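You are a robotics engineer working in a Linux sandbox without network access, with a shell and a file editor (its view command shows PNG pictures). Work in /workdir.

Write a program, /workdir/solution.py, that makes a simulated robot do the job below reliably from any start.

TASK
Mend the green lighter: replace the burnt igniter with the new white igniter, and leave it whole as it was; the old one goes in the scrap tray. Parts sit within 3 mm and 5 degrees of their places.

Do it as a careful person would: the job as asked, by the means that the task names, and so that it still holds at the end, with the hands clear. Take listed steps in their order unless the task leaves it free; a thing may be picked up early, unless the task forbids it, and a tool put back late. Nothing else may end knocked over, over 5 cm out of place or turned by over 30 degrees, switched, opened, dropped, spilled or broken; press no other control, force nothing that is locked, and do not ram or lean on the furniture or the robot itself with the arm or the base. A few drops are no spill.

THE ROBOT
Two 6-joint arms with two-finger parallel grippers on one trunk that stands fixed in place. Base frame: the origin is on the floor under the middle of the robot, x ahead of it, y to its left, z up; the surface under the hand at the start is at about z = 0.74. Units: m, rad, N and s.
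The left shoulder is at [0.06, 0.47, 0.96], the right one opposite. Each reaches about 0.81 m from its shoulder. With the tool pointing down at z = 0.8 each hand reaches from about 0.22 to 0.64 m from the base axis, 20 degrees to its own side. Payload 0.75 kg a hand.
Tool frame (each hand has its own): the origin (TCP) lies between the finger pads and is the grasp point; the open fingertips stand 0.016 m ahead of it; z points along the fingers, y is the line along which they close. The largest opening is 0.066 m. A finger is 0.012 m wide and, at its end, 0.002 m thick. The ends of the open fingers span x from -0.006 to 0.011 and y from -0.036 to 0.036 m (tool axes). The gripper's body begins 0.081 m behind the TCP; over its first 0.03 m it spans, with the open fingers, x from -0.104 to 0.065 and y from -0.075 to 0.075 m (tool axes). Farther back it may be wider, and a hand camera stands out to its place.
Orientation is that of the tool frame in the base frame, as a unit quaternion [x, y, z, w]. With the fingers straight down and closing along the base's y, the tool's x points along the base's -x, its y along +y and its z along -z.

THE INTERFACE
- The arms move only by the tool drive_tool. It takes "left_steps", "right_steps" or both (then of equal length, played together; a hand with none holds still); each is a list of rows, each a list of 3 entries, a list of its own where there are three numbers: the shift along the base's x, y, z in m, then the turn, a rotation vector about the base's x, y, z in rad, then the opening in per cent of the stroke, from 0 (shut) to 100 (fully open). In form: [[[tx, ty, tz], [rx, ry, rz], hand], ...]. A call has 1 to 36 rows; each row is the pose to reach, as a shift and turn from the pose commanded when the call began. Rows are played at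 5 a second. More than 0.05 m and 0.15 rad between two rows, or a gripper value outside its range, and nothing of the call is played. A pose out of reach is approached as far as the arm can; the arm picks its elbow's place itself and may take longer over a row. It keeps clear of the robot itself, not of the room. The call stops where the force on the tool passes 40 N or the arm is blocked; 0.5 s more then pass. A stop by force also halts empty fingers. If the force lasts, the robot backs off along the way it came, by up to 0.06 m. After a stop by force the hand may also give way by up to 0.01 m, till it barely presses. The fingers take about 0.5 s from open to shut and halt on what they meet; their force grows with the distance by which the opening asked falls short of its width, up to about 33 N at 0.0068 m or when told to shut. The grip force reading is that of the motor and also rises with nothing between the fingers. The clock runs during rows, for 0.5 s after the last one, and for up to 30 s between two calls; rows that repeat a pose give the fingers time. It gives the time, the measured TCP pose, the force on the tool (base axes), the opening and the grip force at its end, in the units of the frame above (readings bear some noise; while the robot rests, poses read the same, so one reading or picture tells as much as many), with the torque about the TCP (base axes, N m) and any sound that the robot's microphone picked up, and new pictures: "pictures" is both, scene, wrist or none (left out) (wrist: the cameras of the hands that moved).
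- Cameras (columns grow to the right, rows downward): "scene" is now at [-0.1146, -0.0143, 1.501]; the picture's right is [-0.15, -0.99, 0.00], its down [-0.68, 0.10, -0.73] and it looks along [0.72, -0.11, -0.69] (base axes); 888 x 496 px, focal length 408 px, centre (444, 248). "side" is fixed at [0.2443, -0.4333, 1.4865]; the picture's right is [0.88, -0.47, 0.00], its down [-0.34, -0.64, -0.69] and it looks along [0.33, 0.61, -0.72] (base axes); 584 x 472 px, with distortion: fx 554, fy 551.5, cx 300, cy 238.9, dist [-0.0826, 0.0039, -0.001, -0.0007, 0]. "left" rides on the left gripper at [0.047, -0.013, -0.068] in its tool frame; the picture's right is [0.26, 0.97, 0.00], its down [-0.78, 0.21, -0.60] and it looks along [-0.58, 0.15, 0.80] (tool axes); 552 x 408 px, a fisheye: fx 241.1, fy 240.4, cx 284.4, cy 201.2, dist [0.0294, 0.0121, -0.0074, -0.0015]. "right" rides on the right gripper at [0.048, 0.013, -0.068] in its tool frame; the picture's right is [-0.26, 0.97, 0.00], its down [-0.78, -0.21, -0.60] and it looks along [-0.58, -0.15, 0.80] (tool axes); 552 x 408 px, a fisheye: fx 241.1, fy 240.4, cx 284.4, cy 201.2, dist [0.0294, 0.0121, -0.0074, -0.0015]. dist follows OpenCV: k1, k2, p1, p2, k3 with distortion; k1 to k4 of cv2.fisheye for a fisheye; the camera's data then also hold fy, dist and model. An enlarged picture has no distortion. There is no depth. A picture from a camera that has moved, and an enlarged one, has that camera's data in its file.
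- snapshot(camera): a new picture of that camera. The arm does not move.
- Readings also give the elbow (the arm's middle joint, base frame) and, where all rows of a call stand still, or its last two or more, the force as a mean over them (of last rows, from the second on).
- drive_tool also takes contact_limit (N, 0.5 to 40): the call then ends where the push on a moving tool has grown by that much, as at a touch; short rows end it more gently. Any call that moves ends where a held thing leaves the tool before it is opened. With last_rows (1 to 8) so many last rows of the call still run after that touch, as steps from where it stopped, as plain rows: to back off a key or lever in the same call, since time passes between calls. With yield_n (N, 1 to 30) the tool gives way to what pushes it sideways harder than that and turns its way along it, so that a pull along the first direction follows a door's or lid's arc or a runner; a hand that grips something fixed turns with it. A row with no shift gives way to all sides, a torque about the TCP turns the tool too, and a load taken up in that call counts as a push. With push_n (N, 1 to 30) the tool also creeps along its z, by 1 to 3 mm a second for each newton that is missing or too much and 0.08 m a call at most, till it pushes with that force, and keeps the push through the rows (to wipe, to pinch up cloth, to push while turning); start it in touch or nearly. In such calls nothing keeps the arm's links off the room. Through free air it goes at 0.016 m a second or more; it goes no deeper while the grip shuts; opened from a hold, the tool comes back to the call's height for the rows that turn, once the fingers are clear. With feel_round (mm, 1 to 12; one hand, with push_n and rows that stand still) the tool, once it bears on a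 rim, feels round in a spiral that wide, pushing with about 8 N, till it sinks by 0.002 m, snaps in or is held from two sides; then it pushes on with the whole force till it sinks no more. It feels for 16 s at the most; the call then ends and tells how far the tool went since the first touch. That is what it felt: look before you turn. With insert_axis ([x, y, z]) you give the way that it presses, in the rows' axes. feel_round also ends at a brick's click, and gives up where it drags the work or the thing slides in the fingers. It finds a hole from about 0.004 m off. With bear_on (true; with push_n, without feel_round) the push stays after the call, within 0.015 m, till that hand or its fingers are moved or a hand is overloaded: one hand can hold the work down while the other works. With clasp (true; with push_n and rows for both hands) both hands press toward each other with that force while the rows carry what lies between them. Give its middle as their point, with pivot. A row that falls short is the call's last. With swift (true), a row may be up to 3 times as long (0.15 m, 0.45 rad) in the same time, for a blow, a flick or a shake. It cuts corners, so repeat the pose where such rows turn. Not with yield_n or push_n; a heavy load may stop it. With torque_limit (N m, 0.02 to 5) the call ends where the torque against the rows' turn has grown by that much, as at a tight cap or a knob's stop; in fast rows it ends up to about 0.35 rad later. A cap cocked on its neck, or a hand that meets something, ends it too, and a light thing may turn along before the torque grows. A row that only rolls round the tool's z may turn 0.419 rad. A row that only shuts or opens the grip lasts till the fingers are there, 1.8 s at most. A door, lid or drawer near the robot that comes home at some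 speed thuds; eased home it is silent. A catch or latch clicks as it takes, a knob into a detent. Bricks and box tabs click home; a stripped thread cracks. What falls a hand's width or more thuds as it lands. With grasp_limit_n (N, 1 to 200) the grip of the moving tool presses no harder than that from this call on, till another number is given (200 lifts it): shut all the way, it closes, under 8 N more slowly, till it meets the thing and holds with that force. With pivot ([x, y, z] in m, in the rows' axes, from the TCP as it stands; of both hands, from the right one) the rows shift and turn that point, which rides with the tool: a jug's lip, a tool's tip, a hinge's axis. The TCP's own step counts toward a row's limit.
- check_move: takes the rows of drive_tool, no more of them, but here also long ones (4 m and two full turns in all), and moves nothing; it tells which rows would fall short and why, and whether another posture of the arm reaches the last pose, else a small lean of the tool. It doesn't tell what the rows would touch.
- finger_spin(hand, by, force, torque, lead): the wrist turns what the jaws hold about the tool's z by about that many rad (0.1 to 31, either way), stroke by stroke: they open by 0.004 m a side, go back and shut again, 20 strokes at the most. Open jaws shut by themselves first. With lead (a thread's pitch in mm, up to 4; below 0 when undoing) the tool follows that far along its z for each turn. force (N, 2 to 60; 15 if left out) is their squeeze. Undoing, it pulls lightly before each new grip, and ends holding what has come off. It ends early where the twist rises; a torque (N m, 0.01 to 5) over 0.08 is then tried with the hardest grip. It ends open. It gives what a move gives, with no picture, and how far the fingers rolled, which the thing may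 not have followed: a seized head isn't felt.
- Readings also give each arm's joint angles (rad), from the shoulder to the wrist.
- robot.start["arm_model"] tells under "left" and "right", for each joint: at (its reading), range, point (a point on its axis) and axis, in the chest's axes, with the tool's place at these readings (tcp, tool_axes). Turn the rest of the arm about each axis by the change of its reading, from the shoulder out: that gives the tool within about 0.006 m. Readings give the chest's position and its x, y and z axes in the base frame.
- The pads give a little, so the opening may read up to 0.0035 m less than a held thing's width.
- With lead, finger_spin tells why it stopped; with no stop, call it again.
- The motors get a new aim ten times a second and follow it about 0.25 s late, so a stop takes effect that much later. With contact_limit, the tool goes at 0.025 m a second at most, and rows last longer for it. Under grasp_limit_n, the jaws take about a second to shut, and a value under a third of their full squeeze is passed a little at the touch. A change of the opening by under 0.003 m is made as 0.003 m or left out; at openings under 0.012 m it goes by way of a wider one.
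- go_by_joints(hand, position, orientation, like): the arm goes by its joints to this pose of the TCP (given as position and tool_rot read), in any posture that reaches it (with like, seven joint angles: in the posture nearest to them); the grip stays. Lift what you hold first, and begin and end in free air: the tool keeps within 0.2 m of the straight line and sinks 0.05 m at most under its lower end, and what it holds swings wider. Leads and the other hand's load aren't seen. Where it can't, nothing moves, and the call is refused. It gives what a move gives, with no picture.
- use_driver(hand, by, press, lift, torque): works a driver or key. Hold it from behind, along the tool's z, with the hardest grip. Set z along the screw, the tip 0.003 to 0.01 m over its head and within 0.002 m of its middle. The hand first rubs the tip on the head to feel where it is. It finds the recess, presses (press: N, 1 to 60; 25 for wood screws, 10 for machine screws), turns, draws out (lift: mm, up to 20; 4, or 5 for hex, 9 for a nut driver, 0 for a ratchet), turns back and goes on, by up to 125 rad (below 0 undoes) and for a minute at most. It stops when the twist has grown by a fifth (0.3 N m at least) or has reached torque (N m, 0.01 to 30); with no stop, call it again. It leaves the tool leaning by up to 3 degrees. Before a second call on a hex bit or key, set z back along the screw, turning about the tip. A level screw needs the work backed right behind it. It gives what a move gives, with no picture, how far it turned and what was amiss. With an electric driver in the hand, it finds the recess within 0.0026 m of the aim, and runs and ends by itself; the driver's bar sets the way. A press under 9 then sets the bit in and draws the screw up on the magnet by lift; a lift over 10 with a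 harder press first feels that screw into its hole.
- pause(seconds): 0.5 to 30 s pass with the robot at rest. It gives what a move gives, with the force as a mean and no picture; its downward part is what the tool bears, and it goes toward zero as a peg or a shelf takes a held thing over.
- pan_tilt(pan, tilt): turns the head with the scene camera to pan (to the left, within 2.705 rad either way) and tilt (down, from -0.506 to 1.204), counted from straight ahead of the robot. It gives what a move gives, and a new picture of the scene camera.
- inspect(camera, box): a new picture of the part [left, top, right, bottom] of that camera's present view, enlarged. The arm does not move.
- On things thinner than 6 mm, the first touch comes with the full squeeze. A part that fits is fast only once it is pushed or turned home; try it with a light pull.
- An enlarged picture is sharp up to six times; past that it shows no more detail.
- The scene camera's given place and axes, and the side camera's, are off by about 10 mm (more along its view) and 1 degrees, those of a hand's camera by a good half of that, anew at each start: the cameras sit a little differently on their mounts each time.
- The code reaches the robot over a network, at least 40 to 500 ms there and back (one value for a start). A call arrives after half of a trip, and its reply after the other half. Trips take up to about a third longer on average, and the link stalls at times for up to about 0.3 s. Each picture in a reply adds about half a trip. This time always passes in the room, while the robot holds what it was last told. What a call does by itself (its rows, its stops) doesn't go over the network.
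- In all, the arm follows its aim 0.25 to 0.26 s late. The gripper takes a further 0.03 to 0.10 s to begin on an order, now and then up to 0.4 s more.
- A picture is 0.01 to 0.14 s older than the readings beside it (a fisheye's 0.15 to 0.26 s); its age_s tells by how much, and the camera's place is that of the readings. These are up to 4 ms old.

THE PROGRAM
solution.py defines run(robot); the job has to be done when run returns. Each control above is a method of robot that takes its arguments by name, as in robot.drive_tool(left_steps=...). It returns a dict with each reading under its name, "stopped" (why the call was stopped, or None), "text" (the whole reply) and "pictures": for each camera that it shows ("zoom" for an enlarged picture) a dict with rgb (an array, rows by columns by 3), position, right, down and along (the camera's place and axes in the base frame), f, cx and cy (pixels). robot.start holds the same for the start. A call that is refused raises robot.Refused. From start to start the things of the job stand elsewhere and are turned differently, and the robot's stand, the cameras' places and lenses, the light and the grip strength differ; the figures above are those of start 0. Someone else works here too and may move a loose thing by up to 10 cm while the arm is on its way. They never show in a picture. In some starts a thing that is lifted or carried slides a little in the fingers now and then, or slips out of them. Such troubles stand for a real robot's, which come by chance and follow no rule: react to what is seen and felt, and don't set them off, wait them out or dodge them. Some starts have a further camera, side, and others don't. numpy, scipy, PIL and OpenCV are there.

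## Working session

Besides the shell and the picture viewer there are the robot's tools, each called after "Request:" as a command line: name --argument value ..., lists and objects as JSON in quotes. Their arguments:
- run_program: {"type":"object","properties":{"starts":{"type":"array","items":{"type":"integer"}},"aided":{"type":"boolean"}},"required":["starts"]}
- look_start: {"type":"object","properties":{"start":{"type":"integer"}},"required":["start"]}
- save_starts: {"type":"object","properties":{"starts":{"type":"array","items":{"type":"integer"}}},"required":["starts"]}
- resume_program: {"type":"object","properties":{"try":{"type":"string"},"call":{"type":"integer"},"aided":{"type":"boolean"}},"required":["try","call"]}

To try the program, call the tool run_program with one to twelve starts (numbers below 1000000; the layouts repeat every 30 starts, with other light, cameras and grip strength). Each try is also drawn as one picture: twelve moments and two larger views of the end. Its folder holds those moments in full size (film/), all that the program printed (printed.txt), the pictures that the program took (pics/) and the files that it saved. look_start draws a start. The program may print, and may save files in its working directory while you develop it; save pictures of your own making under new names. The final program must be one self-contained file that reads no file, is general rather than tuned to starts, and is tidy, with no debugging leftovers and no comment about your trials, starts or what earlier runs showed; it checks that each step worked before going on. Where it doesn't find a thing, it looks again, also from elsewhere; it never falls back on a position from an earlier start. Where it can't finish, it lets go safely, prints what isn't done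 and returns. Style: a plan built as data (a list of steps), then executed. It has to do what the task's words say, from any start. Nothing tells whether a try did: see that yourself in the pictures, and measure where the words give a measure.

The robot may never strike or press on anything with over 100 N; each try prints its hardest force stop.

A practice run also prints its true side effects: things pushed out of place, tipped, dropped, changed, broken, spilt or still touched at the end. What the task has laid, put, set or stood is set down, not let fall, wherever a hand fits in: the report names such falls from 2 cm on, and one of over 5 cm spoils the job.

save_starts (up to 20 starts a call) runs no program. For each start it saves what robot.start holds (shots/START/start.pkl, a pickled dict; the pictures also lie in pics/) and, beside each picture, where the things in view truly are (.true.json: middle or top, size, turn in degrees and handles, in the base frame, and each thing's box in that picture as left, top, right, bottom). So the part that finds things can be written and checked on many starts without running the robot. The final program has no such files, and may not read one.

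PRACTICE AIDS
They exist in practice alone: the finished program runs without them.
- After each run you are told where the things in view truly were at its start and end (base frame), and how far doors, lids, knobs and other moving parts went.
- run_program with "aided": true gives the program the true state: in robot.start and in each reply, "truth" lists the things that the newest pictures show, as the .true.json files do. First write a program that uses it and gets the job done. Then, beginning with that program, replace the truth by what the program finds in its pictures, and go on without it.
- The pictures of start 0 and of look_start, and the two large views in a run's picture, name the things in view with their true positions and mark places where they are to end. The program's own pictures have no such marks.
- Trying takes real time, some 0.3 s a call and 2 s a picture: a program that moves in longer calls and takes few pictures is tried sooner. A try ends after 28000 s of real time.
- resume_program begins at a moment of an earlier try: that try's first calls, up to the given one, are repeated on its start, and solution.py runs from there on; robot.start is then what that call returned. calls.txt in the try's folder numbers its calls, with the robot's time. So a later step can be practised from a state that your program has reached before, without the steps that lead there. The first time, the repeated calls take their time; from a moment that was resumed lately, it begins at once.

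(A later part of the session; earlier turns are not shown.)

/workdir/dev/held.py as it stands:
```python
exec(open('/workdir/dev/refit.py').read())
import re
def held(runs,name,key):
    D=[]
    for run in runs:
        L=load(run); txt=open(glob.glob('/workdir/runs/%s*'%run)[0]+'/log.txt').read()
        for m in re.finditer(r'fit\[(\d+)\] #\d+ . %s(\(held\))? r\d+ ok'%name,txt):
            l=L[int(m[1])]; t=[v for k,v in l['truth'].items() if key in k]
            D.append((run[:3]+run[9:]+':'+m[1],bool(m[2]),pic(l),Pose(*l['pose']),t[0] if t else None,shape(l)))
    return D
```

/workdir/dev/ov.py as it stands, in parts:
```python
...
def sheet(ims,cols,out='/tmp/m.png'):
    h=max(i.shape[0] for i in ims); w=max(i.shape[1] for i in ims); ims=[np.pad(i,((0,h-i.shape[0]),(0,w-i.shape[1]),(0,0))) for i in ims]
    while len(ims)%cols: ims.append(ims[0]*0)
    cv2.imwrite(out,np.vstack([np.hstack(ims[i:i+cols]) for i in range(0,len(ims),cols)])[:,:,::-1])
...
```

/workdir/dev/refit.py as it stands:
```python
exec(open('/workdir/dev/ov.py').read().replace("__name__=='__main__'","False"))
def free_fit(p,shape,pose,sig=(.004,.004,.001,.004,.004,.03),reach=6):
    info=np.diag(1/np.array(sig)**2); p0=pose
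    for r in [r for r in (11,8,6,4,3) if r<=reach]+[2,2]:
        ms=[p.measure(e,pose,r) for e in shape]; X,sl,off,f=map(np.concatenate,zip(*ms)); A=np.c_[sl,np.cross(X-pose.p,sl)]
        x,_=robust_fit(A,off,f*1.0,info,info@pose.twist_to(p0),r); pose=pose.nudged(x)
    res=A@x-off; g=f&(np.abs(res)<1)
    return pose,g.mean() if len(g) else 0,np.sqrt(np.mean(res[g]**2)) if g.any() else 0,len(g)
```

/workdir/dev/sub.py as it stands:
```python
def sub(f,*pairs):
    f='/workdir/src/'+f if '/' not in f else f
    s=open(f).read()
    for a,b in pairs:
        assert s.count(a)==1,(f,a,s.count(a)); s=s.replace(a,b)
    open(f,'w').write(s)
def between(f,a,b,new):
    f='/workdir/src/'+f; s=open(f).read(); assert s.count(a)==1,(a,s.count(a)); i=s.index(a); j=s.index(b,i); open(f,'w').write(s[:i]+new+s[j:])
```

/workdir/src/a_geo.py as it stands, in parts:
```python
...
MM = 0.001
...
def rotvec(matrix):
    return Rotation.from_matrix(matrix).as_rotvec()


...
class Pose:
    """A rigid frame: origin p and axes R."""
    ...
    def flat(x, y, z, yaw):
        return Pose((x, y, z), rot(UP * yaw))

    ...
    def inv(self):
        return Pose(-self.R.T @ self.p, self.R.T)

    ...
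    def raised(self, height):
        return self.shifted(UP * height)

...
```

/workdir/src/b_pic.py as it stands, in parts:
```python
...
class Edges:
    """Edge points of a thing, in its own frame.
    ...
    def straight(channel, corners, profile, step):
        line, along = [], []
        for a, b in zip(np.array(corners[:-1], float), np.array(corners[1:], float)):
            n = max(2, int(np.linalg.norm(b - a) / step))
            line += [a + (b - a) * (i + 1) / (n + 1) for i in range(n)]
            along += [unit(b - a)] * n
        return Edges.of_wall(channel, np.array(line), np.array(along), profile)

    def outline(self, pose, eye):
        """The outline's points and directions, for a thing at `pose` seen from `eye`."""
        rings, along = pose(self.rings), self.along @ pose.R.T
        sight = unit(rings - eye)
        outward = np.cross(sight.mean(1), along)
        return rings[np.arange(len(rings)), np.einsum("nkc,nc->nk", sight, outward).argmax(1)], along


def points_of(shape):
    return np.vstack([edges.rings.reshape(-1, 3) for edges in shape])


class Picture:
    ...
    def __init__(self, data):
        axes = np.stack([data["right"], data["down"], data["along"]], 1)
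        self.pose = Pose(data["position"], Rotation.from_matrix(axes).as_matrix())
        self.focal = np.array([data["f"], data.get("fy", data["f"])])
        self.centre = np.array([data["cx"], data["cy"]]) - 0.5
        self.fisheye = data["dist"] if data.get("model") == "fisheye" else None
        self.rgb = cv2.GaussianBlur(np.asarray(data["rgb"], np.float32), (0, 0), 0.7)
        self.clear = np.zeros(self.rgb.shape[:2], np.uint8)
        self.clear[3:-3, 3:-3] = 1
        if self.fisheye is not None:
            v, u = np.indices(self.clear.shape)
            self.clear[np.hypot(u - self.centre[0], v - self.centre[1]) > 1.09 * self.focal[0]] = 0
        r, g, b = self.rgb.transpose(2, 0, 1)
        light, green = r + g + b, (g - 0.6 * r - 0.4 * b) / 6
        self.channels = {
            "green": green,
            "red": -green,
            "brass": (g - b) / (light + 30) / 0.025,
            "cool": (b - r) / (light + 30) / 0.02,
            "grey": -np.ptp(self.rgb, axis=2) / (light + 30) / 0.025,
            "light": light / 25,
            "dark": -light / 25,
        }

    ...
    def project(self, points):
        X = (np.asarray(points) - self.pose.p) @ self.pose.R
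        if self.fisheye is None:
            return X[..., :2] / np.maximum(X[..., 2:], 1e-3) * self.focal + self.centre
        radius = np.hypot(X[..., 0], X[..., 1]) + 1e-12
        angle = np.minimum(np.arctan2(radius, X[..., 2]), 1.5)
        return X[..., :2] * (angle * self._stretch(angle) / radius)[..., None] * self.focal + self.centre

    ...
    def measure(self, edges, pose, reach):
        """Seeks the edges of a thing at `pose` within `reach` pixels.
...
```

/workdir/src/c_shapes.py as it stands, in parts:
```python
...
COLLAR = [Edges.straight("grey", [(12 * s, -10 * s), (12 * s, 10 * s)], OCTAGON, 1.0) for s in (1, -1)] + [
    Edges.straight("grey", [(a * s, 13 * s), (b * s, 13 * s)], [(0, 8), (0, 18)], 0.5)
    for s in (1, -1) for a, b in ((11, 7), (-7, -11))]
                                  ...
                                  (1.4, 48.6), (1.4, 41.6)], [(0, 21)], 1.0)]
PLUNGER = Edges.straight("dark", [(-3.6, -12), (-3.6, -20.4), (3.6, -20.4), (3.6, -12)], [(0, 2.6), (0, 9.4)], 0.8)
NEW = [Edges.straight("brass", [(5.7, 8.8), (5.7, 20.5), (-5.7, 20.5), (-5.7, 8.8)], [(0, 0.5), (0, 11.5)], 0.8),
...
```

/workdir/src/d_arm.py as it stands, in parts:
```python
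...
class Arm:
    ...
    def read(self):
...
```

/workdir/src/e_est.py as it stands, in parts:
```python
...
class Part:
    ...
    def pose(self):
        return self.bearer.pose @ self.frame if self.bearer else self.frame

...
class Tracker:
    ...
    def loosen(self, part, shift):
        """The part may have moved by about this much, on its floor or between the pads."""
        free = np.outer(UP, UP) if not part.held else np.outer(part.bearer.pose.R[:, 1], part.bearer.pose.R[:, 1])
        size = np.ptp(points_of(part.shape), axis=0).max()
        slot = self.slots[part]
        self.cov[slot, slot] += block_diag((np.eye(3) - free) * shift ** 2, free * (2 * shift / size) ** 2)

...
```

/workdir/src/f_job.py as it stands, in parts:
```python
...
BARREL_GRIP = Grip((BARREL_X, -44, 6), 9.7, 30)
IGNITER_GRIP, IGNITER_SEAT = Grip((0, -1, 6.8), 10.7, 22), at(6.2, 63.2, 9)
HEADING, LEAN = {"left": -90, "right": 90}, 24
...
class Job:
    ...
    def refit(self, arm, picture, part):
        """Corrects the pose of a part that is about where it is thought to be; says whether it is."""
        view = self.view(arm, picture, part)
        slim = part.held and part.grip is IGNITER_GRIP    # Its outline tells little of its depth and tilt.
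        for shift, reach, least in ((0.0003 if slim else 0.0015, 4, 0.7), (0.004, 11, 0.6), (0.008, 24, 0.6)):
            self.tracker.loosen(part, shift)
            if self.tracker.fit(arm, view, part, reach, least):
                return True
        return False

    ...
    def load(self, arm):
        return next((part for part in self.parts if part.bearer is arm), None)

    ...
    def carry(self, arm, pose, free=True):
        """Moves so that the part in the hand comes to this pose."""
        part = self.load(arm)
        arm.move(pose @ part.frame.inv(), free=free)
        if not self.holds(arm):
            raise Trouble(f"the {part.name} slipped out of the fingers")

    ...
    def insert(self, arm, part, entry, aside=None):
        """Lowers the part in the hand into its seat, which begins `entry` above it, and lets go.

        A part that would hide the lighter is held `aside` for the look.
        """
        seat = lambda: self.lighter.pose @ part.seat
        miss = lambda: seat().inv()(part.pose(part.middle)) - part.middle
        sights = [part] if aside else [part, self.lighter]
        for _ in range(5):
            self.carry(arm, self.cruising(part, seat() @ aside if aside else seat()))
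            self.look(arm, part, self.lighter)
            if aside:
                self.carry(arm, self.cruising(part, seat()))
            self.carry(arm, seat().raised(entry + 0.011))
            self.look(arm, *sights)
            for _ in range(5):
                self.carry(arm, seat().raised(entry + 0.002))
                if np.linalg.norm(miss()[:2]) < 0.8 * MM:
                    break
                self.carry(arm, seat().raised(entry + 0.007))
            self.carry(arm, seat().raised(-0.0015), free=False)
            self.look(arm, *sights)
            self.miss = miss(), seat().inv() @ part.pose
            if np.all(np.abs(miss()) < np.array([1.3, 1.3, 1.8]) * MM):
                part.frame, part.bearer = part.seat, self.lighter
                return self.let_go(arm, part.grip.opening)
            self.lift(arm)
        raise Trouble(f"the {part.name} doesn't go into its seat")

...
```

```bash
cd /workdir && cat > /tmp/a.py <<'E'
exec(open('dev/held.py').read())
D=held(['041_start0','041_start1','043_start0','043_start1'],'new igniter','white')
# segments: channel, p0, p1, z
S=[('brass',(5.7,8.8),(5.7,20.5),11.7),('brass',(5.7,20.5),(-5.7,20.5),11.7),('brass',(-5.7,20.5),(-5.7,8.8),11.7),('brass',(-5.7,8.8),(5.7,8.8),11.7),
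('light',(-6,2),(-6,-11),11.6),('light',(-6,-11),(6,-11),11.6),('light',(6,-11),(6,2),11.6),
('dark',(-3.6,-12),(-3.6,-20.4),9.4),('dark',(-3.6,-20.4),(3.6,-20.4),9.4),('dark',(3.6,-20.4),(3.6,-12),9.4)]
ins=np.zeros(len(S))
def model(): return [Edges.straight(c,[a,b],[(i,z)],0.8) for (c,a,b,z),i in zip(S,ins)]
for it in range(4):
  O=[]
  for i,h,p,P,t,_ in D:
    M=model(); flat=t['tilt']==0 and t['centre'][2] in (0.757,0.755,0.746)
    P0=Pose.flat(*P.p[:2],t['centre'][2]-0.006,P.yaw)
    Q,g,rms,n=free_fit(p,M,P0,(.004,.004,.0003,.002,.002,.03) if flat else (.004,.004,.001,.1,.01,.03))
    o=[]
    for e in M:
        X,sl,off,f=p.measure(e,Q,3); o.append(np.median((off/np.linalg.norm(sl[:,:2],axis=1))[f]*1e3) if f.sum()>2 else np.nan)
    if flat: O.append(o)
    if it==3:
        F,g,rms,n=free_fit(p,M,Q,(.004,.004,.004,.1,.01,.03))
        if flat or len(O)%1==0 and int(i.split(':')[1])%3==0: print('%9s'%i,'H' if h else ' ','%.2f %.2f'%(g,rms),*['%5.2f'%x for x in o],'|',t['tilt'],t['centre'][2],np.round(F(np.array([0,0,6])*MM)[2]*1e3-t['centre'][2]*1e3,1),np.round(np.degrees(rotvec(F.R))[0],1))
  if it<3: ins-=np.nanmedian(O,0)
print(ins.round(2))
E
python3 /tmp/a.py
```

```text
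  0410:79   0.99 0.31  0.45  0.73  0.36  0.08  0.03  0.03  0.08  0.04 -0.06 -0.11 | 0 0.757 3.0 2.2
  0410:80   1.00 0.26 -0.12 -0.06 -0.19 -0.26  0.08  0.03  0.02 -0.10  0.05 -0.04 | 0 0.757 0.3 -1.5
  0410:82   0.95 0.25 -0.09 -0.07 -0.04 -0.23  0.07  0.03  0.05 -0.03 -0.01  1.01 | 0 0.757 0.2 -1.3
  0410:84   0.95 0.26 -0.09 -0.06 -0.14 -0.05 -0.05  0.00 -0.03  0.01 -0.01  1.10 | 0 0.757 -0.3 -0.3
  0410:86 H 0.94 0.30   nan -0.08 -0.05 -0.03  0.10  0.01 -0.06 -0.08 -0.04 -0.32 | 0 0.757 -0.3 -0.1
  0410:90 H 0.96 0.40   nan  0.05  0.08  0.09 -0.13 -0.03  0.10  0.02  0.01 -0.37 | 0 0.792 -0.5 -0.1
  0410:93 H 0.97 0.44   nan  0.42  0.14  0.11 -0.23 -0.03  0.11 -0.01  0.30 -0.18 | 1 0.769 1.5 3.0
  0410:97   0.81 0.34  0.06  0.89  1.51  0.01 -0.10 -0.01 -0.10 -0.00  0.59 -0.02 | 0 0.755 1.5 2.8
  0411:82   0.71 0.43  0.66  1.59   nan  0.48  0.22 -0.02 -0.07 -0.23 -0.08  0.34 | 0 0.757 3.9 0.6
  0411:83   0.95 0.27 -0.11  0.00 -0.20 -0.10  0.14  0.07  0.17 -0.02  0.03  1.50 | 0 0.757 0.5 -0.9
  0411:85   0.95 0.25  0.01 -0.06  0.02 -0.06  0.02  0.04  0.14  0.01 -0.05  1.38 | 0 0.757 -0.1 -0.2
  0411:87   0.95 0.25 -0.01 -0.01 -0.06 -0.00 -0.07 -0.00 -0.08 -0.05 -0.03 -0.25 | 0 0.757 -0.4 0.3
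  0411:89 H 0.93 0.28   nan -0.08 -0.06 -0.00  0.04 -0.00 -0.15 -0.03 -0.02 -0.22 | 0 0.757 -0.4 -0.3
  0411:93 H 0.94 0.34   nan  0.10 -0.01  0.07 -0.18 -0.06 -0.01 -0.04  0.03 -0.22 | 1 0.791 -1.0 0.4
  0411:96 H 0.88 0.32   nan  0.18 -0.00  0.10 -0.15 -0.07  0.02  0.00  0.14 -0.23 | 1 0.769 0.6 2.7
  0411:99 H 0.96 0.30   nan  0.11 -0.00  0.03 -0.06 -0.04  0.04 -0.01  0.04 -0.23 | 2 0.792 -0.2 0.9
 0411:102 H 0.84 0.35   nan  0.36  0.01  0.05 -0.34 -0.09  0.03 -0.03  0.16 -0.14 | 2 0.768 0.6 1.3
 0411:107   0.87 0.41  0.15  0.75  1.42  0.11 -0.01 -0.10 -0.14  0.01  0.14  0.04 | 0 0.755 1.9 0.7
  0430:88   0.97 0.33  0.48  0.88  0.35  0.03  0.03  0.05  0.08  0.04 -0.09  0.20 | 0 0.757 3.5 2.8
  0430:89   0.95 0.27 -0.14 -0.11 -0.39 -0.22  0.04  0.04  0.03 -0.05  0.01  1.19 | 0 0.757 -0.2 -1.5
  0430:91   0.94 0.21 -0.08 -0.05 -0.07 -0.15  0.05  0.03  0.03  0.01  0.01  0.88 | 0 0.757 0.2 -1.1
  0430:93   0.93 0.22 -0.07 -0.04 -0.04 -0.04 -0.04  0.01  0.03  0.03 -0.02  0.42 | 0 0.757 -0.2 -0.4
  0430:95 H 0.92 0.29   nan -0.01 -0.03 -0.04  0.12  0.00 -0.05 -0.05  0.00 -0.32 | 0 0.757 -0.1 -0.2
  0430:99 H 0.96 0.40   nan  0.03  0.07  0.06 -0.19 -0.03  0.13  0.02  0.02 -0.37 | 0 0.791 -0.2 0.0
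 0430:102 H 0.94 0.44   nan  0.21  0.08  0.18 -0.32 -0.08  0.05 -0.05  0.24 -0.14 | 1 0.772 1.0 2.6
 0430:146   0.95 0.48  1.08  1.04  0.52  0.15 -0.10 -0.05  0.11  0.10 -0.02 -0.31 | 0 0.757 2.7 0.4
 0430:147   0.98 0.19 -0.10  0.04 -0.05 -0.15  0.06  0.05  0.05  0.08  0.16  0.12 | 0 0.757 1.0 -1.8
 0430:149   0.94 0.20 -0.05  0.01 -0.01 -0.03  0.00 -0.01  0.08  0.08  0.12  0.99 | 0 0.757 0.6 -1.6
 0430:151   0.93 0.21  0.01  0.02  0.08  0.02 -0.06 -0.02 -0.02  0.03  0.02  1.04 | 0 0.757 -0.0 0.3
 0430:153 H 0.91 0.25   nan -0.00 -0.06  0.07  0.02 -0.07 -0.11 -0.03  0.03 -0.29 | 0 0.757 -0.1 -0.3
 0430:204   0.90 0.42  0.72  1.07  0.88  0.19  0.01 -0.04  0.04  0.02 -0.02 -0.04 | 0 0.757 3.7 0.7
 0430:205   0.95 0.21 -0.05 -0.04  0.02 -0.10 -0.01 -0.01  0.00  0.02  0.21  1.12 | 0 0.757 0.7 -2.0
 0430:207   0.98 0.20 -0.04 -0.01 -0.00 -0.06 -0.03  0.01  0.03  0.04  0.14 -0.02 | 0 0.757 0.4 -1.2
 0430:209   0.92 0.20  0.04  0.02  0.10  0.03 -0.06 -0.03 -0.03  0.06  0.04  1.01 | 0 0.757 0.1 0.0
 0430:211   0.92 0.20  0.06 -0.00  0.07  0.03 -0.07 -0.05 -0.02  0.09  0.01  0.97 | 0 0.757 -0.2 0.0
 0430:213   0.93 0.23  0.04  0.03  0.13  0.01 -0.09 -0.02  0.00  0.08  0.05  0.78 | 0 0.757 0.1 0.2
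 0430:215 H 0.89 0.25   nan  0.06 -0.04  0.01 -0.03 -0.03 -0.08 -0.00  0.07  1.23 | 0 0.757 0.2 -0.5
 0430:219 H 0.97 0.38   nan  0.05  0.14  0.07 -0.05 -0.05  0.05 -0.00  0.02 -0.39 | 0 0.789 -0.6 0.2
 0430:222 H 0.90 0.41   nan  0.36  0.23  0.12 -0.13 -0.06  0.07  0.01  0.18 -0.31 | 1 0.771 0.9 2.1
 0430:225 H 0.98 0.38 -0.03  0.09  0.06  0.11 -0.13 -0.05  0.01  0.00  0.40 -0.18 | 2 0.756 0.6 1.4
 0430:229   0.77 0.34  0.14  0.90  1.57  0.02  0.02  0.01 -0.15 -0.09  0.84  0.08 | 0 0.755 1.1 1.9
  0431:81   0.77 0.44  0.32  1.63   nan  0.38  0.40 -0.04 -0.07 -0.23 -0.10  0.30 | 0 0.757 4.7 0.2
  0431:82   0.95 0.28 -0.10 -0.02 -0.13 -0.12  0.15  0.05  0.14  0.00  0.03  1.28 | 0 0.757 0.4 -1.2
  0431:84   0.94 0.22 -0.08 -0.05 -0.04 -0.05  0.00  0.02  0.15  0.06 -0.00 -0.31 | 0 0.757 0.0 -0.6
  0431:86   0.93 0.22 -0.03 -0.02 -0.11 -0.01 -0.09  0.00 -0.07 -0.01 -0.03 -0.32 | 0 0.757 -0.4 0.5
  0431:88 H 0.88 0.27   nan -0.15 -0.03  0.01  0.02 -0.03 -0.23 -0.09 -0.09 -0.19 | 0 0.757 -0.6 -0.1
  0431:96 H 0.96 0.41   nan  0.16  0.01  0.09 -0.21 -0.01 -0.05 -0.04  0.45 -0.03 | 1 0.771 1.6 3.5
  0431:99 H 0.95 0.35   nan -0.01  0.20  0.00 -0.28 -0.07  0.03 -0.04  0.07 -0.05 | 8 0.758 -0.4 -6.8
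 0431:102 H 0.86 0.32   nan  0.23  0.01  0.02 -0.20 -0.07  0.04  0.02  0.12 -0.03 | 6 0.789 0.9 -4.9
 0431:105 H 0.90 0.27   nan  0.08 -0.01  0.01 -0.21 -0.06  0.02 -0.04  0.07 -0.10 | 6 0.769 -0.4 -4.8
 0431:108 H 0.91 0.31   nan  0.05  0.08  0.03 -0.24 -0.07  0.03 -0.02  0.15 -0.10 | 6 0.758 0.3 -4.0
 0431:111 H 0.91 0.38   nan  0.08 -0.08 -0.02 -0.10 -0.01 -0.03 -0.05  0.55 -0.10 | 5 0.789 0.5 -2.5
 0431:114 H 0.84 0.27   nan  0.13 -0.01  0.01 -0.19 -0.04  0.03 -0.01  0.07 -0.12 | 5 0.768 0.2 -3.7
 0431:117 H 0.93 0.34   nan  0.08  0.12  0.07 -0.15 -0.05  0.02 -0.02  0.28 -0.05 | 5 0.757 0.7 -2.8
 0431:120 H 0.94 0.39   nan  0.31 -0.05 -0.02 -0.03 -0.00 -0.05 -0.05  0.51 -0.09 | 5 0.79 1.5 -1.8
 0431:123 H 0.89 0.32   nan  0.16 -0.01  0.04 -0.27 -0.05 -0.01 -0.06  0.14 -0.06 | 5 0.769 0.5 -2.7
 0431:126 H 0.93 0.34   nan  0.02  0.06  0.03 -0.26 -0.07  0.04 -0.01  0.10 -0.10 | 5 0.758 0.3 -3.4
 0431:129 H 0.90 0.38   nan  0.03  0.36  0.02 -0.18 -0.03  0.01 -0.04  0.47 -0.10 | 5 0.79 0.4 -2.3
 0431:132 H 0.89 0.27   nan  0.18 -0.02  0.01 -0.14 -0.05 -0.03 -0.04  0.10 -0.11 | 5 0.772 0.5 -2.6
 0431:135 H 0.91 0.35   nan  0.06  0.15  0.06 -0.18 -0.07  0.06 -0.00  0.11 -0.06 | 5 0.757 0.2 -3.1
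 0431:144   0.92 0.42   nan  0.61  0.73 -0.85 -0.39  0.16  1.13  0.65 -0.07  0.07 | 0 0.746 1.2 -0.3
 0431:145   1.00 0.24   nan  0.13  0.08 -0.06 -0.07  0.09  0.07  0.19  0.08  0.02 | 0 0.746 0.8 0.6
 0431:147   0.98 0.33  0.13  0.03  0.44  0.04  0.02  0.03  0.01  0.05 -0.05 -0.04 | 0 0.746 0.1 1.2
 0431:149   0.99 0.31  0.22 -0.04  0.20  0.06 -0.12 -0.03 -0.08 -0.03 -0.12 -0.05 | 0 0.746 -0.6 1.1
 0431:151   0.99 0.22  0.11  0.00  0.13  0.04 -0.04 -0.01 -0.03 -0.04 -0.06 -0.08 | 0 0.746 -0.2 1.0
 0431:153 H 0.99 0.18   nan -0.05 -0.01  0.11 -0.08 -0.06 -0.06 -0.03 -0.13 -0.08 | 0 0.746 -0.8 0.9
 0431:167   0.89 0.38  0.17  0.68  1.63  0.09  0.12 -0.06 -0.15 -0.04  0.03  0.24 | 0 0.755 2.0 1.9
[-0.35 -0.1  -0.19 -0.08  0.06 -0.04  0.19 -0.06  0.22 -0.67]
```

```bash
cd /workdir && sed -i 's|"brass": (g - b) / (light + 30) / 0.025,|"brass": (r - b) / 12,|' src/b_pic.py && cat > /tmp/a.py <<'E'
exec(open('dev/held.py').read())
D=held(['041_start0','041_start1','043_start0','043_start1'],'new igniter','white')
S=[('brass',(5.7,8.8),(5.7,20.5),11.7),('brass',(5.7,20.5),(-5.7,20.5),11.7),('brass',(-5.7,20.5),(-5.7,8.8),11.7),('brass',(-5.7,8.8),(5.7,8.8),11.7),
('light',(-6,5),(-6,-11),11.7),('light',(-6,-11),(6,-11),11.7),('light',(6,-11),(6,5),11.7)]
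ins=np.zeros(len(S))
def model(): return [Edges.straight(c,[a,b],[(i,z)],0.8) for (c,a,b,z),i in zip(S,ins)]
for it in range(4):
  O=[]
  for i,h,p,P,t,_ in D:
    M=model(); flat=t['tilt']==0 and t['centre'][2] in (0.757,0.755,0.746)
    P0=Pose.flat(*P.p[:2],t['centre'][2]-0.006,P.yaw)
    Q,g,rms,n=free_fit(p,M,P0,(.004,.004,.0001,.002,.002,.03) if flat else (.004,.004,.001,.1,.01,.03))
    o=[]
    for e in M:
        X,sl,off,f=p.measure(e,Q,3); o.append(np.median((off/np.linalg.norm(sl[:,:2],axis=1))[f]*1e3) if f.sum()>2 else np.nan)
    if flat: O.append(o)
    if it==3:
        F,g2,rms2,n=free_fit(p,M,Q,(.004,.004,.004,.1,.01,.03))
        if int(i.split(':')[1])%3==0 or (flat and not h and i[2]=='1') or t['centre'][2]==0.755: print('%9s'%i,'H' if h else ' ','%.2f %.2f'%(g,rms),*['%5.2f'%x for x in o],'|',t['tilt'],t['centre'][2],np.round(F(np.array([0,0,6])*MM)[2]*1e3-t['centre'][2]*1e3,1),np.round(np.degrees(rotvec(F.R))[0],1))
  if it<3: ins-=np.nanmedian(O,0)
print(ins.round(2))
E
python3 /tmp/a.py
```

```text
  0410:79   1.00 0.33  0.38  0.41  0.20  0.23  0.04  0.01  0.03 | 0 0.757 2.3 2.4
  0410:80   1.00 0.12  0.08  0.01  0.06  0.03  0.05 -0.01  0.02 | 0 0.757 0.4 -0.6
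  0410:82   1.00 0.16  0.04  0.12  0.04  0.02  0.05  0.05  0.06 | 0 0.757 0.6 0.4
  0410:84   1.00 0.17 -0.01  0.09 -0.04  0.07 -0.04 -0.00 -0.07 | 0 0.757 -0.5 2.1
  0410:90 H 1.00 0.21   nan -0.03 -0.00 -0.04 -0.05  0.02 -0.04 | 0 0.792 -0.2 -2.6
  0410:93 H 1.00 0.22   nan -0.04  0.01 -0.06 -0.07  0.03 -0.04 | 1 0.769 0.6 -0.6
  0410:97   1.00 0.17  0.10  0.02  0.08  0.02 -0.12 -0.01 -0.07 | 0 0.755 -0.4 1.8
  0411:82   0.61 0.41  0.66  1.50  2.03  0.73  0.27 -0.10 -0.02 | 0 0.757 4.8 -2.5
  0411:83   1.00 0.19 -0.06  0.00 -0.04 -0.05  0.12  0.05  0.17 | 0 0.757 1.0 -2.4
  0411:85   1.00 0.21 -0.09 -0.05 -0.04 -0.06  0.04  0.01  0.15 | 0 0.757 0.5 -1.9
  0411:87   0.99 0.29 -0.08 -0.05 -0.08 -0.15 -0.06  0.00 -0.14 | 0 0.757 -0.4 0.1
  0411:93 H 1.00 0.31   nan -0.01 -0.02  0.12 -0.05 -0.03 -0.18 | 1 0.791 -1.6 0.2
  0411:96 H 1.00 0.25   nan  0.02 -0.03  0.12  0.00 -0.03 -0.04 | 1 0.769 -0.6 2.0
  0411:99 H 1.00 0.30   nan  0.02 -0.02  0.17  0.01 -0.03 -0.03 | 2 0.792 -0.7 0.2
 0411:102 H 0.99 0.22   nan -0.00 -0.01 -0.05 -0.11 -0.00 -0.14 | 2 0.768 -0.3 -0.1
 0411:107   0.89 0.35  0.44  0.13  0.21  0.46 -0.09  0.06 -0.06 | 0 0.755 -0.1 4.6
  0430:93   1.00 0.15  0.05  0.02  0.02  0.03 -0.01  0.01 -0.01 | 0 0.757 -0.1 0.7
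  0430:99 H 1.00 0.26   nan -0.07  0.03 -0.07 -0.07  0.03 -0.04 | 0 0.791 0.1 -2.7
 0430:102 H 1.00 0.22 -0.11 -0.03  0.01 -0.05 -0.14  0.03 -0.09 | 1 0.772 -0.3 -0.6
 0430:106 H 1.00 0.23   nan -0.06  0.01 -0.06 -0.16  0.02 -0.07 | 1 0.755 -0.1 -0.2
 0430:147   1.00 0.14  0.13 -0.00  0.05 -0.09  0.05  0.07  0.04 | 0 0.757 0.9 -1.3
 0430:153 H 1.00 0.19 -0.09 -0.03  0.01  0.04 -0.05 -0.01 -0.00 | 0 0.757 -0.3 0.7
 0430:204   0.72 0.40  1.16  1.26  0.70  0.49  0.00 -0.11  0.07 | 0 0.757 3.5 -1.2
 0430:207   1.00 0.12  0.03 -0.03  0.04 -0.05  0.02  0.02  0.01 | 0 0.757 0.3 -0.6
 0430:213   1.00 0.17 -0.05 -0.06 -0.06 -0.05 -0.04 -0.02 -0.05 | 0 0.757 -0.4 0.1
 0430:219 H 1.00 0.19 -0.06 -0.03 -0.08 -0.05 -0.07  0.03 -0.02 | 0 0.789 -0.3 -2.6
 0430:222 H 1.00 0.18 -0.10 -0.04 -0.07 -0.05 -0.06  0.02  0.01 | 1 0.771 0.3 -1.3
 0430:225 H 1.00 0.18 -0.09 -0.01 -0.09 -0.06 -0.10  0.03 -0.04 | 2 0.756 -0.1 -1.4
 0430:229   1.00 0.14  0.05 -0.02  0.05 -0.06 -0.06  0.03 -0.07 | 0 0.755 -0.1 0.1
  0431:81   0.67 0.46  0.47  1.75   nan  0.53  0.36 -0.19  0.01 | 0 0.757 5.4 -2.7
  0431:84   1.00 0.18 -0.06 -0.05 -0.04 -0.04  0.05 -0.01  0.09 | 0 0.757 0.3 -1.8
  0431:96 H 1.00 0.27 -0.17 -0.00 -0.02 -0.08 -0.05  0.00 -0.16 | 1 0.771 0.1 1.3
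  0431:99 H 0.96 0.25   nan -0.06 -0.01 -0.17 -0.11  0.01 -0.13 | 8 0.758 -0.2 -7.9
 0431:102 H 0.99 0.26   nan -0.03 -0.01 -0.10 -0.03  0.04 -0.04 | 6 0.789 0.2 -5.3
 0431:105 H 0.99 0.24   nan -0.05 -0.03 -0.06 -0.04  0.00 -0.12 | 6 0.769 -0.4 -4.2
 0431:108 H 0.99 0.24   nan -0.05 -0.01 -0.13 -0.09  0.02 -0.08 | 6 0.758 0.0 -5.3
 0431:111 H 0.99 0.32 -0.09 -0.03 -0.07 -0.20 -0.05  0.04 -0.13 | 5 0.789 0.5 -5.9
 0431:114 H 1.00 0.21   nan -0.02  0.00 -0.09 -0.05  0.01 -0.06 | 5 0.768 -0.1 -2.4
 0431:117 H 0.99 0.27   nan -0.03 -0.01 -0.17 -0.06  0.04 -0.06 | 5 0.757 0.5 -6.0
 0431:120 H 0.99 0.27 -0.13 -0.00 -0.06 -0.11 -0.02  0.08 -0.05 | 5 0.79 0.8 -4.3
 0431:123 H 0.99 0.29   nan -0.03  0.00 -0.14 -0.06  0.03 -0.19 | 5 0.769 0.3 -4.1
 0431:126 H 0.99 0.21   nan -0.03 -0.00 -0.12 -0.07  0.01 -0.11 | 5 0.758 -0.1 -4.0
 0431:129 H 1.00 0.29 -0.11 -0.02 -0.05 -0.16 -0.06  0.03 -0.17 | 5 0.79 0.3 -5.8
 0431:132 H 0.99 0.26   nan -0.06  0.00 -0.14 -0.03  0.04 -0.11 | 5 0.772 0.4 -3.9
 0431:135 H 1.00 0.21   nan -0.02  0.00 -0.07 -0.03 -0.00 -0.04 | 5 0.757 -0.3 -3.3
 0431:144   1.00 0.29   nan  0.24  0.04 -0.39  0.03  0.10  0.83 | 0 0.746 1.8 -0.4
 0431:147   1.00 0.26 -0.09 -0.19 -0.10  0.00  0.02 -0.16 -0.00 | 0 0.746 -0.5 -2.3
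 0431:153 H 0.93 0.41   nan -0.36 -0.05  0.00 -0.03 -0.05 -0.15 | 0 0.746 -0.6 -1.7
 0431:167   0.93 0.33  0.41  0.18  0.08  0.30 -0.03  0.04 -0.03 | 0 0.755 0.2 2.8
[0.18 0.11 0.07 0.18 0.14 0.01 0.11]
```

```bash
cd /workdir && cat > /tmp/a.py <<'E'
exec(open('dev/sub.py').read())
between('c_shapes.py','PLUNGER =','BURNT =','''NEW = [Edges.straight("brass", [(-5.55, 20.4), (-5.55, 9), (5.55, 9), (5.55, 20.4)], [(0, 11.7)], 0.8),
       Edges.straight("brass", [(5.55, 20.4), (-5.55, 20.4)], [(0, 3), (0, 11.7)], 0.8),
       Edges.straight("light", [(-5.9, 5), (-5.9, -11), (5.9, -11), (5.9, 5)], [(0, 11.7)], 1.0)]
PLUNGER = Edges.straight("dark", [(-3.6, -12), (-3.6, -20.4), (3.6, -20.4), (3.6, -12)], [(0, 2.6), (0, 9.4)], 0.8)
''')
sub('f_job.py',('''        slim = part.held and part.grip is IGNITER_GRIP    # Its outline tells little of its depth and tilt.
        for shift, reach, least in ((0.0003 if slim else 0.0015, 4, 0.7),''','''        for shift, reach, least in ((0.0015, 4, 0.7),'''),
('''            self.carry(arm, seat().raised(-0.0015), free=False)
''','''            self.carry(arm, seat().raised(-0.0015), free=False)
            self.tracker.loosen(part, 0.006)
'''))
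sub('e_est.py',('''        size = np.ptp(points_of(part.shape), axis=0).max()
''','''        turn = (0.5 if part.held else 2) * shift / np.ptp(points_of(part.shape), axis=0).max()
'''),('free * (2 * shift / size) ** 2','free * turn ** 2'))
E
python3 /tmp/a.py; sed -n '/=== 6/,/=== 7/p' runs/043_start0/log.txt | cut -c1-200 | head -42;  sed -n '/=== 10/,$p' runs/043_start0/log.txt | cut -c1-200 | head -34
```

```text
=== 6 put the burnt igniter in the scrap tray (call 152)
  #153 t193 R n10 tip[355.3 -10.8 833.1] F[-7 -9 1] w65.7  e[-6 25 -26 42 2 -37] miss [-4.3 -2.1 -9.4 -0.8 0.7 1.1] 
    fit[68] #154 R board r11 ok 0.94 n46 chi1 d[-1.5 -0.2 -1.5 -0.1 0.2 0.1] tipd[1.2 0.2 0.7] 
    seek lighter 0.91 [355.3 -39.8 740.0][0.0 0.0 -3.8]
    fit[69] #154 R lighter r4 ok 0.99 n183 chi1 d[1.7 0.9 0.6 0.1 0.0 1.1] tipd[-0.1 -0.3 -0.6] [357.0 -39.3 740.0][-0.0 0.0 -2.7]
  #155 t195 R n3 tip[365.3 21.0 803.0] F[-6 -10 2] w21.8  e[-5 21 -25 45 -9 -44] miss [-0.8 -1.5 -2.8 -0.5 0.4 -0.2] 
    fit[70] #156 R lighter r4 ok 0.99 n127 chi0 d[-0.3 0.1 -0.3 -0.0 0.1 -0.1] tipd[0.0 0.1 0.3] [356.8 -39.1 740.0][-0.0 0.0 -2.8]
    fit[71] #156 R board r6 ok 1.00 n20 chi0 d[-0.0 -0.0 -0.0 0.0 0.0 -0.0] tipd[0.0 -0.0 0.0] 
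  #157 t196 R n2 tip[366.1 22.5 782.5] F[1 0 5] w21.8  e[-7 21 -6 59 -16 -63] miss [0.0 -0.2 0.7 -0.4 0.2 -0.3] 
    fit[72] #158 R lighter r4 ok 0.99 n123 chi1 d[-0.3 0.4 -0.4 -0.0 0.1 0.0] tipd[-0.0 0.1 0.4] [356.5 -38.5 740.0][-0.0 0.0 -2.8]
    fit[73] #158 R board r6 NO 0.45 n17 chi0 d[0.0 0.0 0.0 0.0 0.0 -0.0] tipd[0.0 0.0 0.0] 
  #159 t197 R n2 tip[366.1 22.9 769.0] F[0 0 4] w21.8  e[-7 21 -4 64 -19 -70] miss [0.3 -0.4 0.2 -0.3 0.1 -0.2] 
  #160 t198 R n2 tip[365.3 24.5 760.5] F[1 2 3] w21.8  e[-7 21 -6 54 -13 -55] miss [-0.4 1.2 0.7 0.2 -0.1 0.3] 
  #161 t199 R n2 tip[366.4 22.0 754.3] F[-4 -5 2] w21.8  e[-11 21 -12 52 -7 -54] miss [0.6 -1.3 -1.5 -0.0 -0.1 -0.2] 
    fit[74] #162 R lighter r4 ok 0.98 n102 chi2 d[-0.8 -0.9 -0.4 -0.1 -0.1 -0.3] tipd[0.3 0.1 0.5] [355.9 -39.3 740.0][-0.0 0.0 -3.1]
    fit[75] #162 R board r6 NO 0.37 n14 chi0 d[-0.0 -0.0 0.0 -0.0 0.0 -0.0] tipd[0.0 0.0 0.0] 
  #163 t202 R n5 tip[366.7 21.0 753.6] F[-1 -1 5] w16.6  e[-10 19 -11 59 -11 -62]
   TRUTH white ign [485 285 757] y-90 t0 | red trigg [381 -229 747] y-90 t0 | green cas [374 208 746] y-90 t0 | nose coll [351 -160 752] y-4 t90 | scrap tra [485 -135 762] y-90 t0 | green lig [364 -40
!!! TROUBLE the burnt igniter isn't between the jaws
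  #164 t203 R n5 tip[366.8 20.7 753.3] F[-3 -3 2] w28.6  e[-10 18 -11 61 -11 -62]
  #165 t204 R n2 tip[366.9 19.5 763.0] F[6 7 -6] w28.6  e[-10 -24 -11 59 -8 -61] miss [0.1 -1.3 -2.2 -0.4 0.1 -0.1] touch
  #166 t206 R n3 tip[368.4 21.8 791.6] F[1 0 -6] w28.6  e[-10 -28 -12 56 -8 -58] miss [1.6 1.1 -1.4 -0.0 -0.1 -0.1] 
=== 6 put the burnt igniter in the scrap tray (call 166)
  #167 t207 R n4 tip[359.4 -7.0 845.3] F[7 10 -3] w65.9  e[-12 -26 4 49 -9 -55] miss [-0.0 3.1 2.8 0.6 0.0 0.2] 
    fit[76] #168 R board r11 ok 0.95 n52 chi0 d[0.5 -0.2 0.5 -0.0 -0.1 -0.0] tipd[-0.4 0.2 -0.3] 
    seek lighter 0.92 [360.8 -37.4 740.0][0.0 0.0 -3.8]
    fit[77] #168 R lighter r4 ok 0.99 n183 chi2 d[-0.2 -1.6 1.1 0.1 0.0 0.2] tipd[0.1 -0.1 -1.1] [360.7 -39.3 740.1][0.0 0.0 -3.6]
  #169 t209 R n4 tip[370.0 20.1 805.3] F[-6 -10 2] w22.3  e[-4 21 -22 42 -14 -36] miss [-0.9 -2.3 -0.5 -0.1 -0.0 0.6] 
    fit[78] #170 R lighter r4 ok 0.99 n129 chi1 d[-0.3 0.7 -0.4 -0.0 0.1 -0.0] tipd[0.0 0.1 0.4] [360.5 -38.5 740.1][0.0 0.0 -3.7]
    fit[79] #170 R board r6 ok 1.00 n20 chi0 d[-0.1 -0.0 -0.0 -0.0 0.0 -0.0] tipd[0.1 -0.0 0.0] 
  #171 t210 R n2 tip[372.1 23.5 783.9] F[-2 -3 3] w22.3  e[-5 24 -18 53 -11 -54] miss [1.2 0.3 2.0 0.1 -0.2 -0.5] 
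    fit[80] #172 R lighter r4 ok 0.99 n123 chi0 d[-0.1 0.1 -0.3 -0.0 0.0 -0.0] tipd[0.0 0.1 0.4] [360.6 -38.3 740.1][0.0 0.0 -3.7]
    fit[81] #172 R board r6 NO 0.50 n18 chi0 d[-0.0 0.0 0.0 -0.0 0.0 0.0] tipd[0.0 0.0 0.0] 
  #173 t212 R n2 tip[372.1 24.6 769.7] F[-4 -7 3] w22.3  e[-6 22 -17 55 -7 -60] miss [1.3 1.3 0.8 0.2 -0.2 -0.4] 
  #174 t213 R n2 tip[369.3 21.6 758.3] F[1 2 4] w22.3  e[-12 23 -10 58 -10 -60] miss [-1.5 -1.7 -1.6 -0.4 0.1 -0.0] 
  #175 t214 R n2 tip[371.2 23.3 755.5] F[-5 -6 4] w22.3  e[-12 24 -25 57 -2 -62] miss [0.4 -0.1 -0.3 0.1 -0.2 -0.3] 
    fit[82] #176 R lighter r4 ok 0.99 n103 chi0 d[-0.1 0.1 0.2 0.0 -0.1 0.0] tipd[0.0 -0.1 -0.3] [360.5 -38.3 740.1][0.0 0.0 -3.7]
    fit[83] #176 R board r6 NO 0.38 n14 chi0 d[0.0 -0.0 0.0 0.0 0.0 -0.0] tipd[0.0 0.0 0.0] 
  #177 t216 R n5 tip[371.6 23.4 755.8] F[-7 -8 4] w10.7  e[-11 23 -21 57 -7 -58]
    fit[84] #178 R burnt igniter(held) r4 ok 1.00 n55 chi1 d[1.0 -0.2 0.2 0.5 0.3 -0.3] tipd[0.0 0.0 0.0] [371.7 24.2 749.3][0.5 0.3 -4.0]
    fit[85] #178 R board r6 NO 0.36 n14 chi0 d[-0.0 -0.0 0.0 -0.0 -0.0 -0.0] tipd[0.0 0.0 0.0] 
  #179 t217 R n2 tip[371.8 22.5 757.4] F[3 2 -6] w10.7  e[-11 -25 -20 56 -2 -54] miss [0.1 -0.9 -2.5 -0.3 -0.1 0.1] touch
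=== 10 push the collar home (call 488)
  #489 t523 L n5 tip[377.0 41.6 858.9] F[9 -10 -2] w65.9  e[-13 -31 7 48 -13 -46] miss [3.8 -0.1 5.9 0.2 -1.0 1.0] 
    fit[272] #490 L board r11 ok 0.99 n131 chi1 d[0.3 -0.7 -0.2 -0.1 0.0 0.1] tipd[-0.5 0.7 -0.1] 
    seek lighter 0.97 [369.9 -53.9 740.0][0.0 0.0 -1.3]
    fit[273] #490 L lighter r4 ok 0.99 n183 chi2 d[-2.1 -0.1 -1.5 0.1 -0.0 -1.4] tipd[-0.1 -0.3 1.2] [367.7 -54.6 740.0][-0.0 -0.0 -2.6]
  #491 t525 L n5 tip[368.5 0.1 792.9] F[-8 10 4] w65.9  e[-5 9 -13 45 -13 -47] miss [-1.0 2.7 -4.0 0.4 0.5 0.3] 
    fit[274] #492 L lighter r4 ok 0.99 n183 chi0 d[-0.1 -0.2 -0.3 0.0 0.0 -0.2] tipd[0.0 -0.0 0.3] [367.7 -54.9 740.0][0.0 -0.0 -2.8]
    fit[275] #492 L board r6 ok 1.00 n65 chi1 d[0.4 -0.3 0.2 0.0 -0.0 -0.1] tipd[-0.2 -0.0 0.0] 
  #493 t526 L n2 tip[369.5 -3.2 772.9] F[-5 7 3] w65.9  e[-5 10 -13 39 -10 -42] miss [-0.0 -0.2 -0.0 -0.2 0.1 0.1] 
    fit[276] #494 L lighter r4 ok 0.99 n183 chi0 d[-0.2 -0.2 -0.0 0.0 0.0 0.0] tipd[-0.0 0.0 0.0] [367.4 -55.2 740.0][0.0 0.0 -2.7]
    fit[277] #494 L board r6 ok 1.00 n53 chi0 d[-0.2 -0.0 -0.0 0.0 -0.0 0.0] tipd[0.2 0.0 0.0] 
  #495 t528 L n2 tip[370.0 -3.2 760.5] F[-5 6 2] w65.9  e[-5 11 -13 40 -10 -43] miss [0.5 -0.0 0.6 -0.1 -0.1 0.1] 
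  #496 t529 L n2 tip[370.1 -3.3 750.2] F[-5 6 3] w65.9  e[-4 8 -12 39 -7 -43] miss [0.6 -0.1 -0.7 -0.1 -0.0 0.2] 
  #497 t530 L n2 tip[370.4 -3.9 746.5] F[-7 9 3] w65.9  e[-5 7 -10 37 -4 -41] miss [0.9 -0.7 -0.5 -0.2 -0.1 0.1] 
    fit[278] #498 L lighter r4 ok 0.99 n182 chi3 d[0.4 0.1 -0.9 0.0 0.1 0.0] tipd[0.1 -0.3 0.8] [368.0 -55.3 740.0][0.0 0.0 -2.7]
    fit[279] #498 L board r6 ok 1.00 n40 chi0 d[0.2 0.1 -0.0 -0.0 0.0 0.0] tipd[-0.2 -0.0 -0.0] 
  #499 t532 L n5 tip[369.3 -4.4 746.8] F[-5 6 3] w48.9  e[-6 6 -9 37 -7 -41]
  #500 t535 R n11 tip[353.5 -97.1 792.0] F[-6 -6 3] w40.7  e[-8 30 -18 62 -13 -68] miss [-5.9 -7.1 -12.9 -2.1 0.9 -0.1] 
    fit[280] #501 R lighter r4 ok 1.00 n59 chi2 d[-1.5 -0.5 -0.6 -0.0 0.2 -1.0] tipd[0.9 0.3 0.5] [367.3 -55.5 740.0][-0.0 0.0 -3.5]
    fit[281] #501 R board r6 ok 1.00 n17 chi1 d[0.6 0.4 0.6 -0.0 -0.2 0.1] tipd[-0.9 0.0 -0.0] 
  #502 t536 R n5 tip[354.8 -176.9 802.7] F[7 6 -4] w40.7  e[-15 -2 -1 84 -9 -97] miss [3.0 0.5 4.7 -0.0 -0.7 -0.5] 
    fit[282] #503 R collar r4 NO 0.06 n4 chi0 d[0.0 -0.0 0.0 -0.0 0.0 -0.0] tipd[0.0 0.0 0.0] 
    fit[283] #503 R collar r11 NO 0.11 n8 chi2 d[0.0 -0.0 0.0 -0.0 0.0 -0.0] tipd[0.0 0.0 0.0] 
    fit[284] #503 R collar r24 NO 0.12 n9 chi1 d[0.0 -0.0 0.0 -0.0 0.0 -0.0] tipd[0.0 0.0 0.0] 
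   TRUTH white ign [382 8 755] y-92 t0 | red trigg [377 -30 754] y-92 t0 | green cas [376 0 760] y-93 t0 | nose coll [364 -159 752] y-3 t90 | scrap tra [485 -135 762] y-90 t0 | green lig [373 -55 749]
!!! TROUBLE the collar isn't where it should be
  #504 t539 L n5 tip[369.9 -4.6 746.6] F[-2 2 0] w60.9  e[-6 4 -6 42 -8 -43]
  #505 t540 L n2 tip[370.5 -4.7 760.4] F[5 -5 -5] w60.9  e[-7 -32 -5 48 -8 -52] miss [0.6 -0.1 1.8 0.2 -0.2 0.2] touch
  #506 t541 L n3 tip[370.8 -6.3 795.3] F[3 -4 -5] w60.9  e[-11 -34 -6 39 -7 -44] miss [1.0 -1.6 2.3 -0.2 -0.1 0.1] 
=== 10 push the collar home (call 506)
  #507 t543 R n8 tip[333.6 -293.9 908.2] F[9 4 -2] w40.7  e[-9 9 3 32 -5 -48] miss [3.6 6.1 8.2 2.4 -1.5 0.6] 
  #508 t545 L n5 tip[370.1 42.1 855.5] F[8 -10 -3] w65.9  e[-12 -34 11 38 -15 -40] miss [-0.4 -1.6 2.5 -0.1 0.0 -0.4] 
    fit[285] #509 L board r11 ok 0.99 n135 chi0 d[-0.1 0.6 0.2 0.0 0.0 0.0] tipd[0.0 -0.4 -0.2] 
    seek lighter 0.98 [366.3 -57.4 740.0][0.0 0.0 -3.8]
```

```bash
cd /workdir && sed -i 's/IGNITER_GRIP, IGNITER_SEAT = Grip((0, -1, 6.8), 10.7, 22), at(6.2, 63.2, 9)/IGNITER_GRIP, IGNITER_SEAT = Grip((0, 0, 8), 10.7, 22), at(6.2, 63.6, 9)/' src/f_job.py && cat > /tmp/a.py <<'E'
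exec(open('dev/held.py').read())
ims=[]
for run in ('043_start0','043_start1'):
    L=load(run); ii=[i for i,l in enumerate(L) if l['part']=='collar']; print([(i,L[i]['n']) for i in ii])
    seen=set()
    for i in ii:
        l=L[i]
        if l['n'] in seen: continue
        seen.add(l['n']); p=pic(l); P=Pose(*l['pose'])
        uv=p.project(P(points_of(COLLAR))); c=(uv.min(0)+uv.max(0))/2; r=np.ptp(uv,axis=0).max()*1.1; s=250/r
        M=np.array([[s,0,250-s*c[0]],[0,s,250-s*c[1]]]); im=cv2.warpAffine(255*(p.rgb/255)**0.6,M,(500,500),flags=cv2.INTER_CUBIC).clip(0,255).astype(np.uint8)
        for e in COLLAR:
            X,_=e.outline(P,p.pose.p)
            for u in p.project(X): cv2.circle(im,tuple(np.round((M@np.r_[u,1])*8).astype(int).tolist()),8,(255,0,0),-1,cv2.LINE_AA,3)
        cv2.putText(im,'%s eye %s'%(i,np.round(P.inv()(p.pose.p)*1e3)),(4,14),0,0.5,(0,255,255),1); ims.append(im)
    print([v for k,v in l['truth'].items() if 'collar' in k], P(np.array([0,0,.012])))
sheet(ims,3)
E
python3 /tmp/a.py
```

```text
[(282, 503), (283, 503), (284, 503), (295, 522), (296, 522), (297, 522), (308, 541), (309, 541), (310, 541)]
[{'name': 'nose collar', 'centre': [0.362, -0.159, 0.752], 'size': [0.024, 0.024, 0.026], 'yaw': -4.0, 'tilt': 90, 'foot_top_z': [0.74, 0.764]}] [ 0.3499 -0.1792  0.752 ]
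[(221, 375), (222, 375), (223, 375), (234, 394), (235, 394), (236, 394), (247, 413), (248, 413), (249, 413)]
[{'name': 'nose collar', 'centre': [0.354, -0.164, 0.752], 'size': [0.024, 0.024, 0.026], 'yaw': 0.0, 'tilt': 90, 'foot_top_z': [0.74, 0.764]}] [ 0.3526 -0.1714  0.752 ]
```

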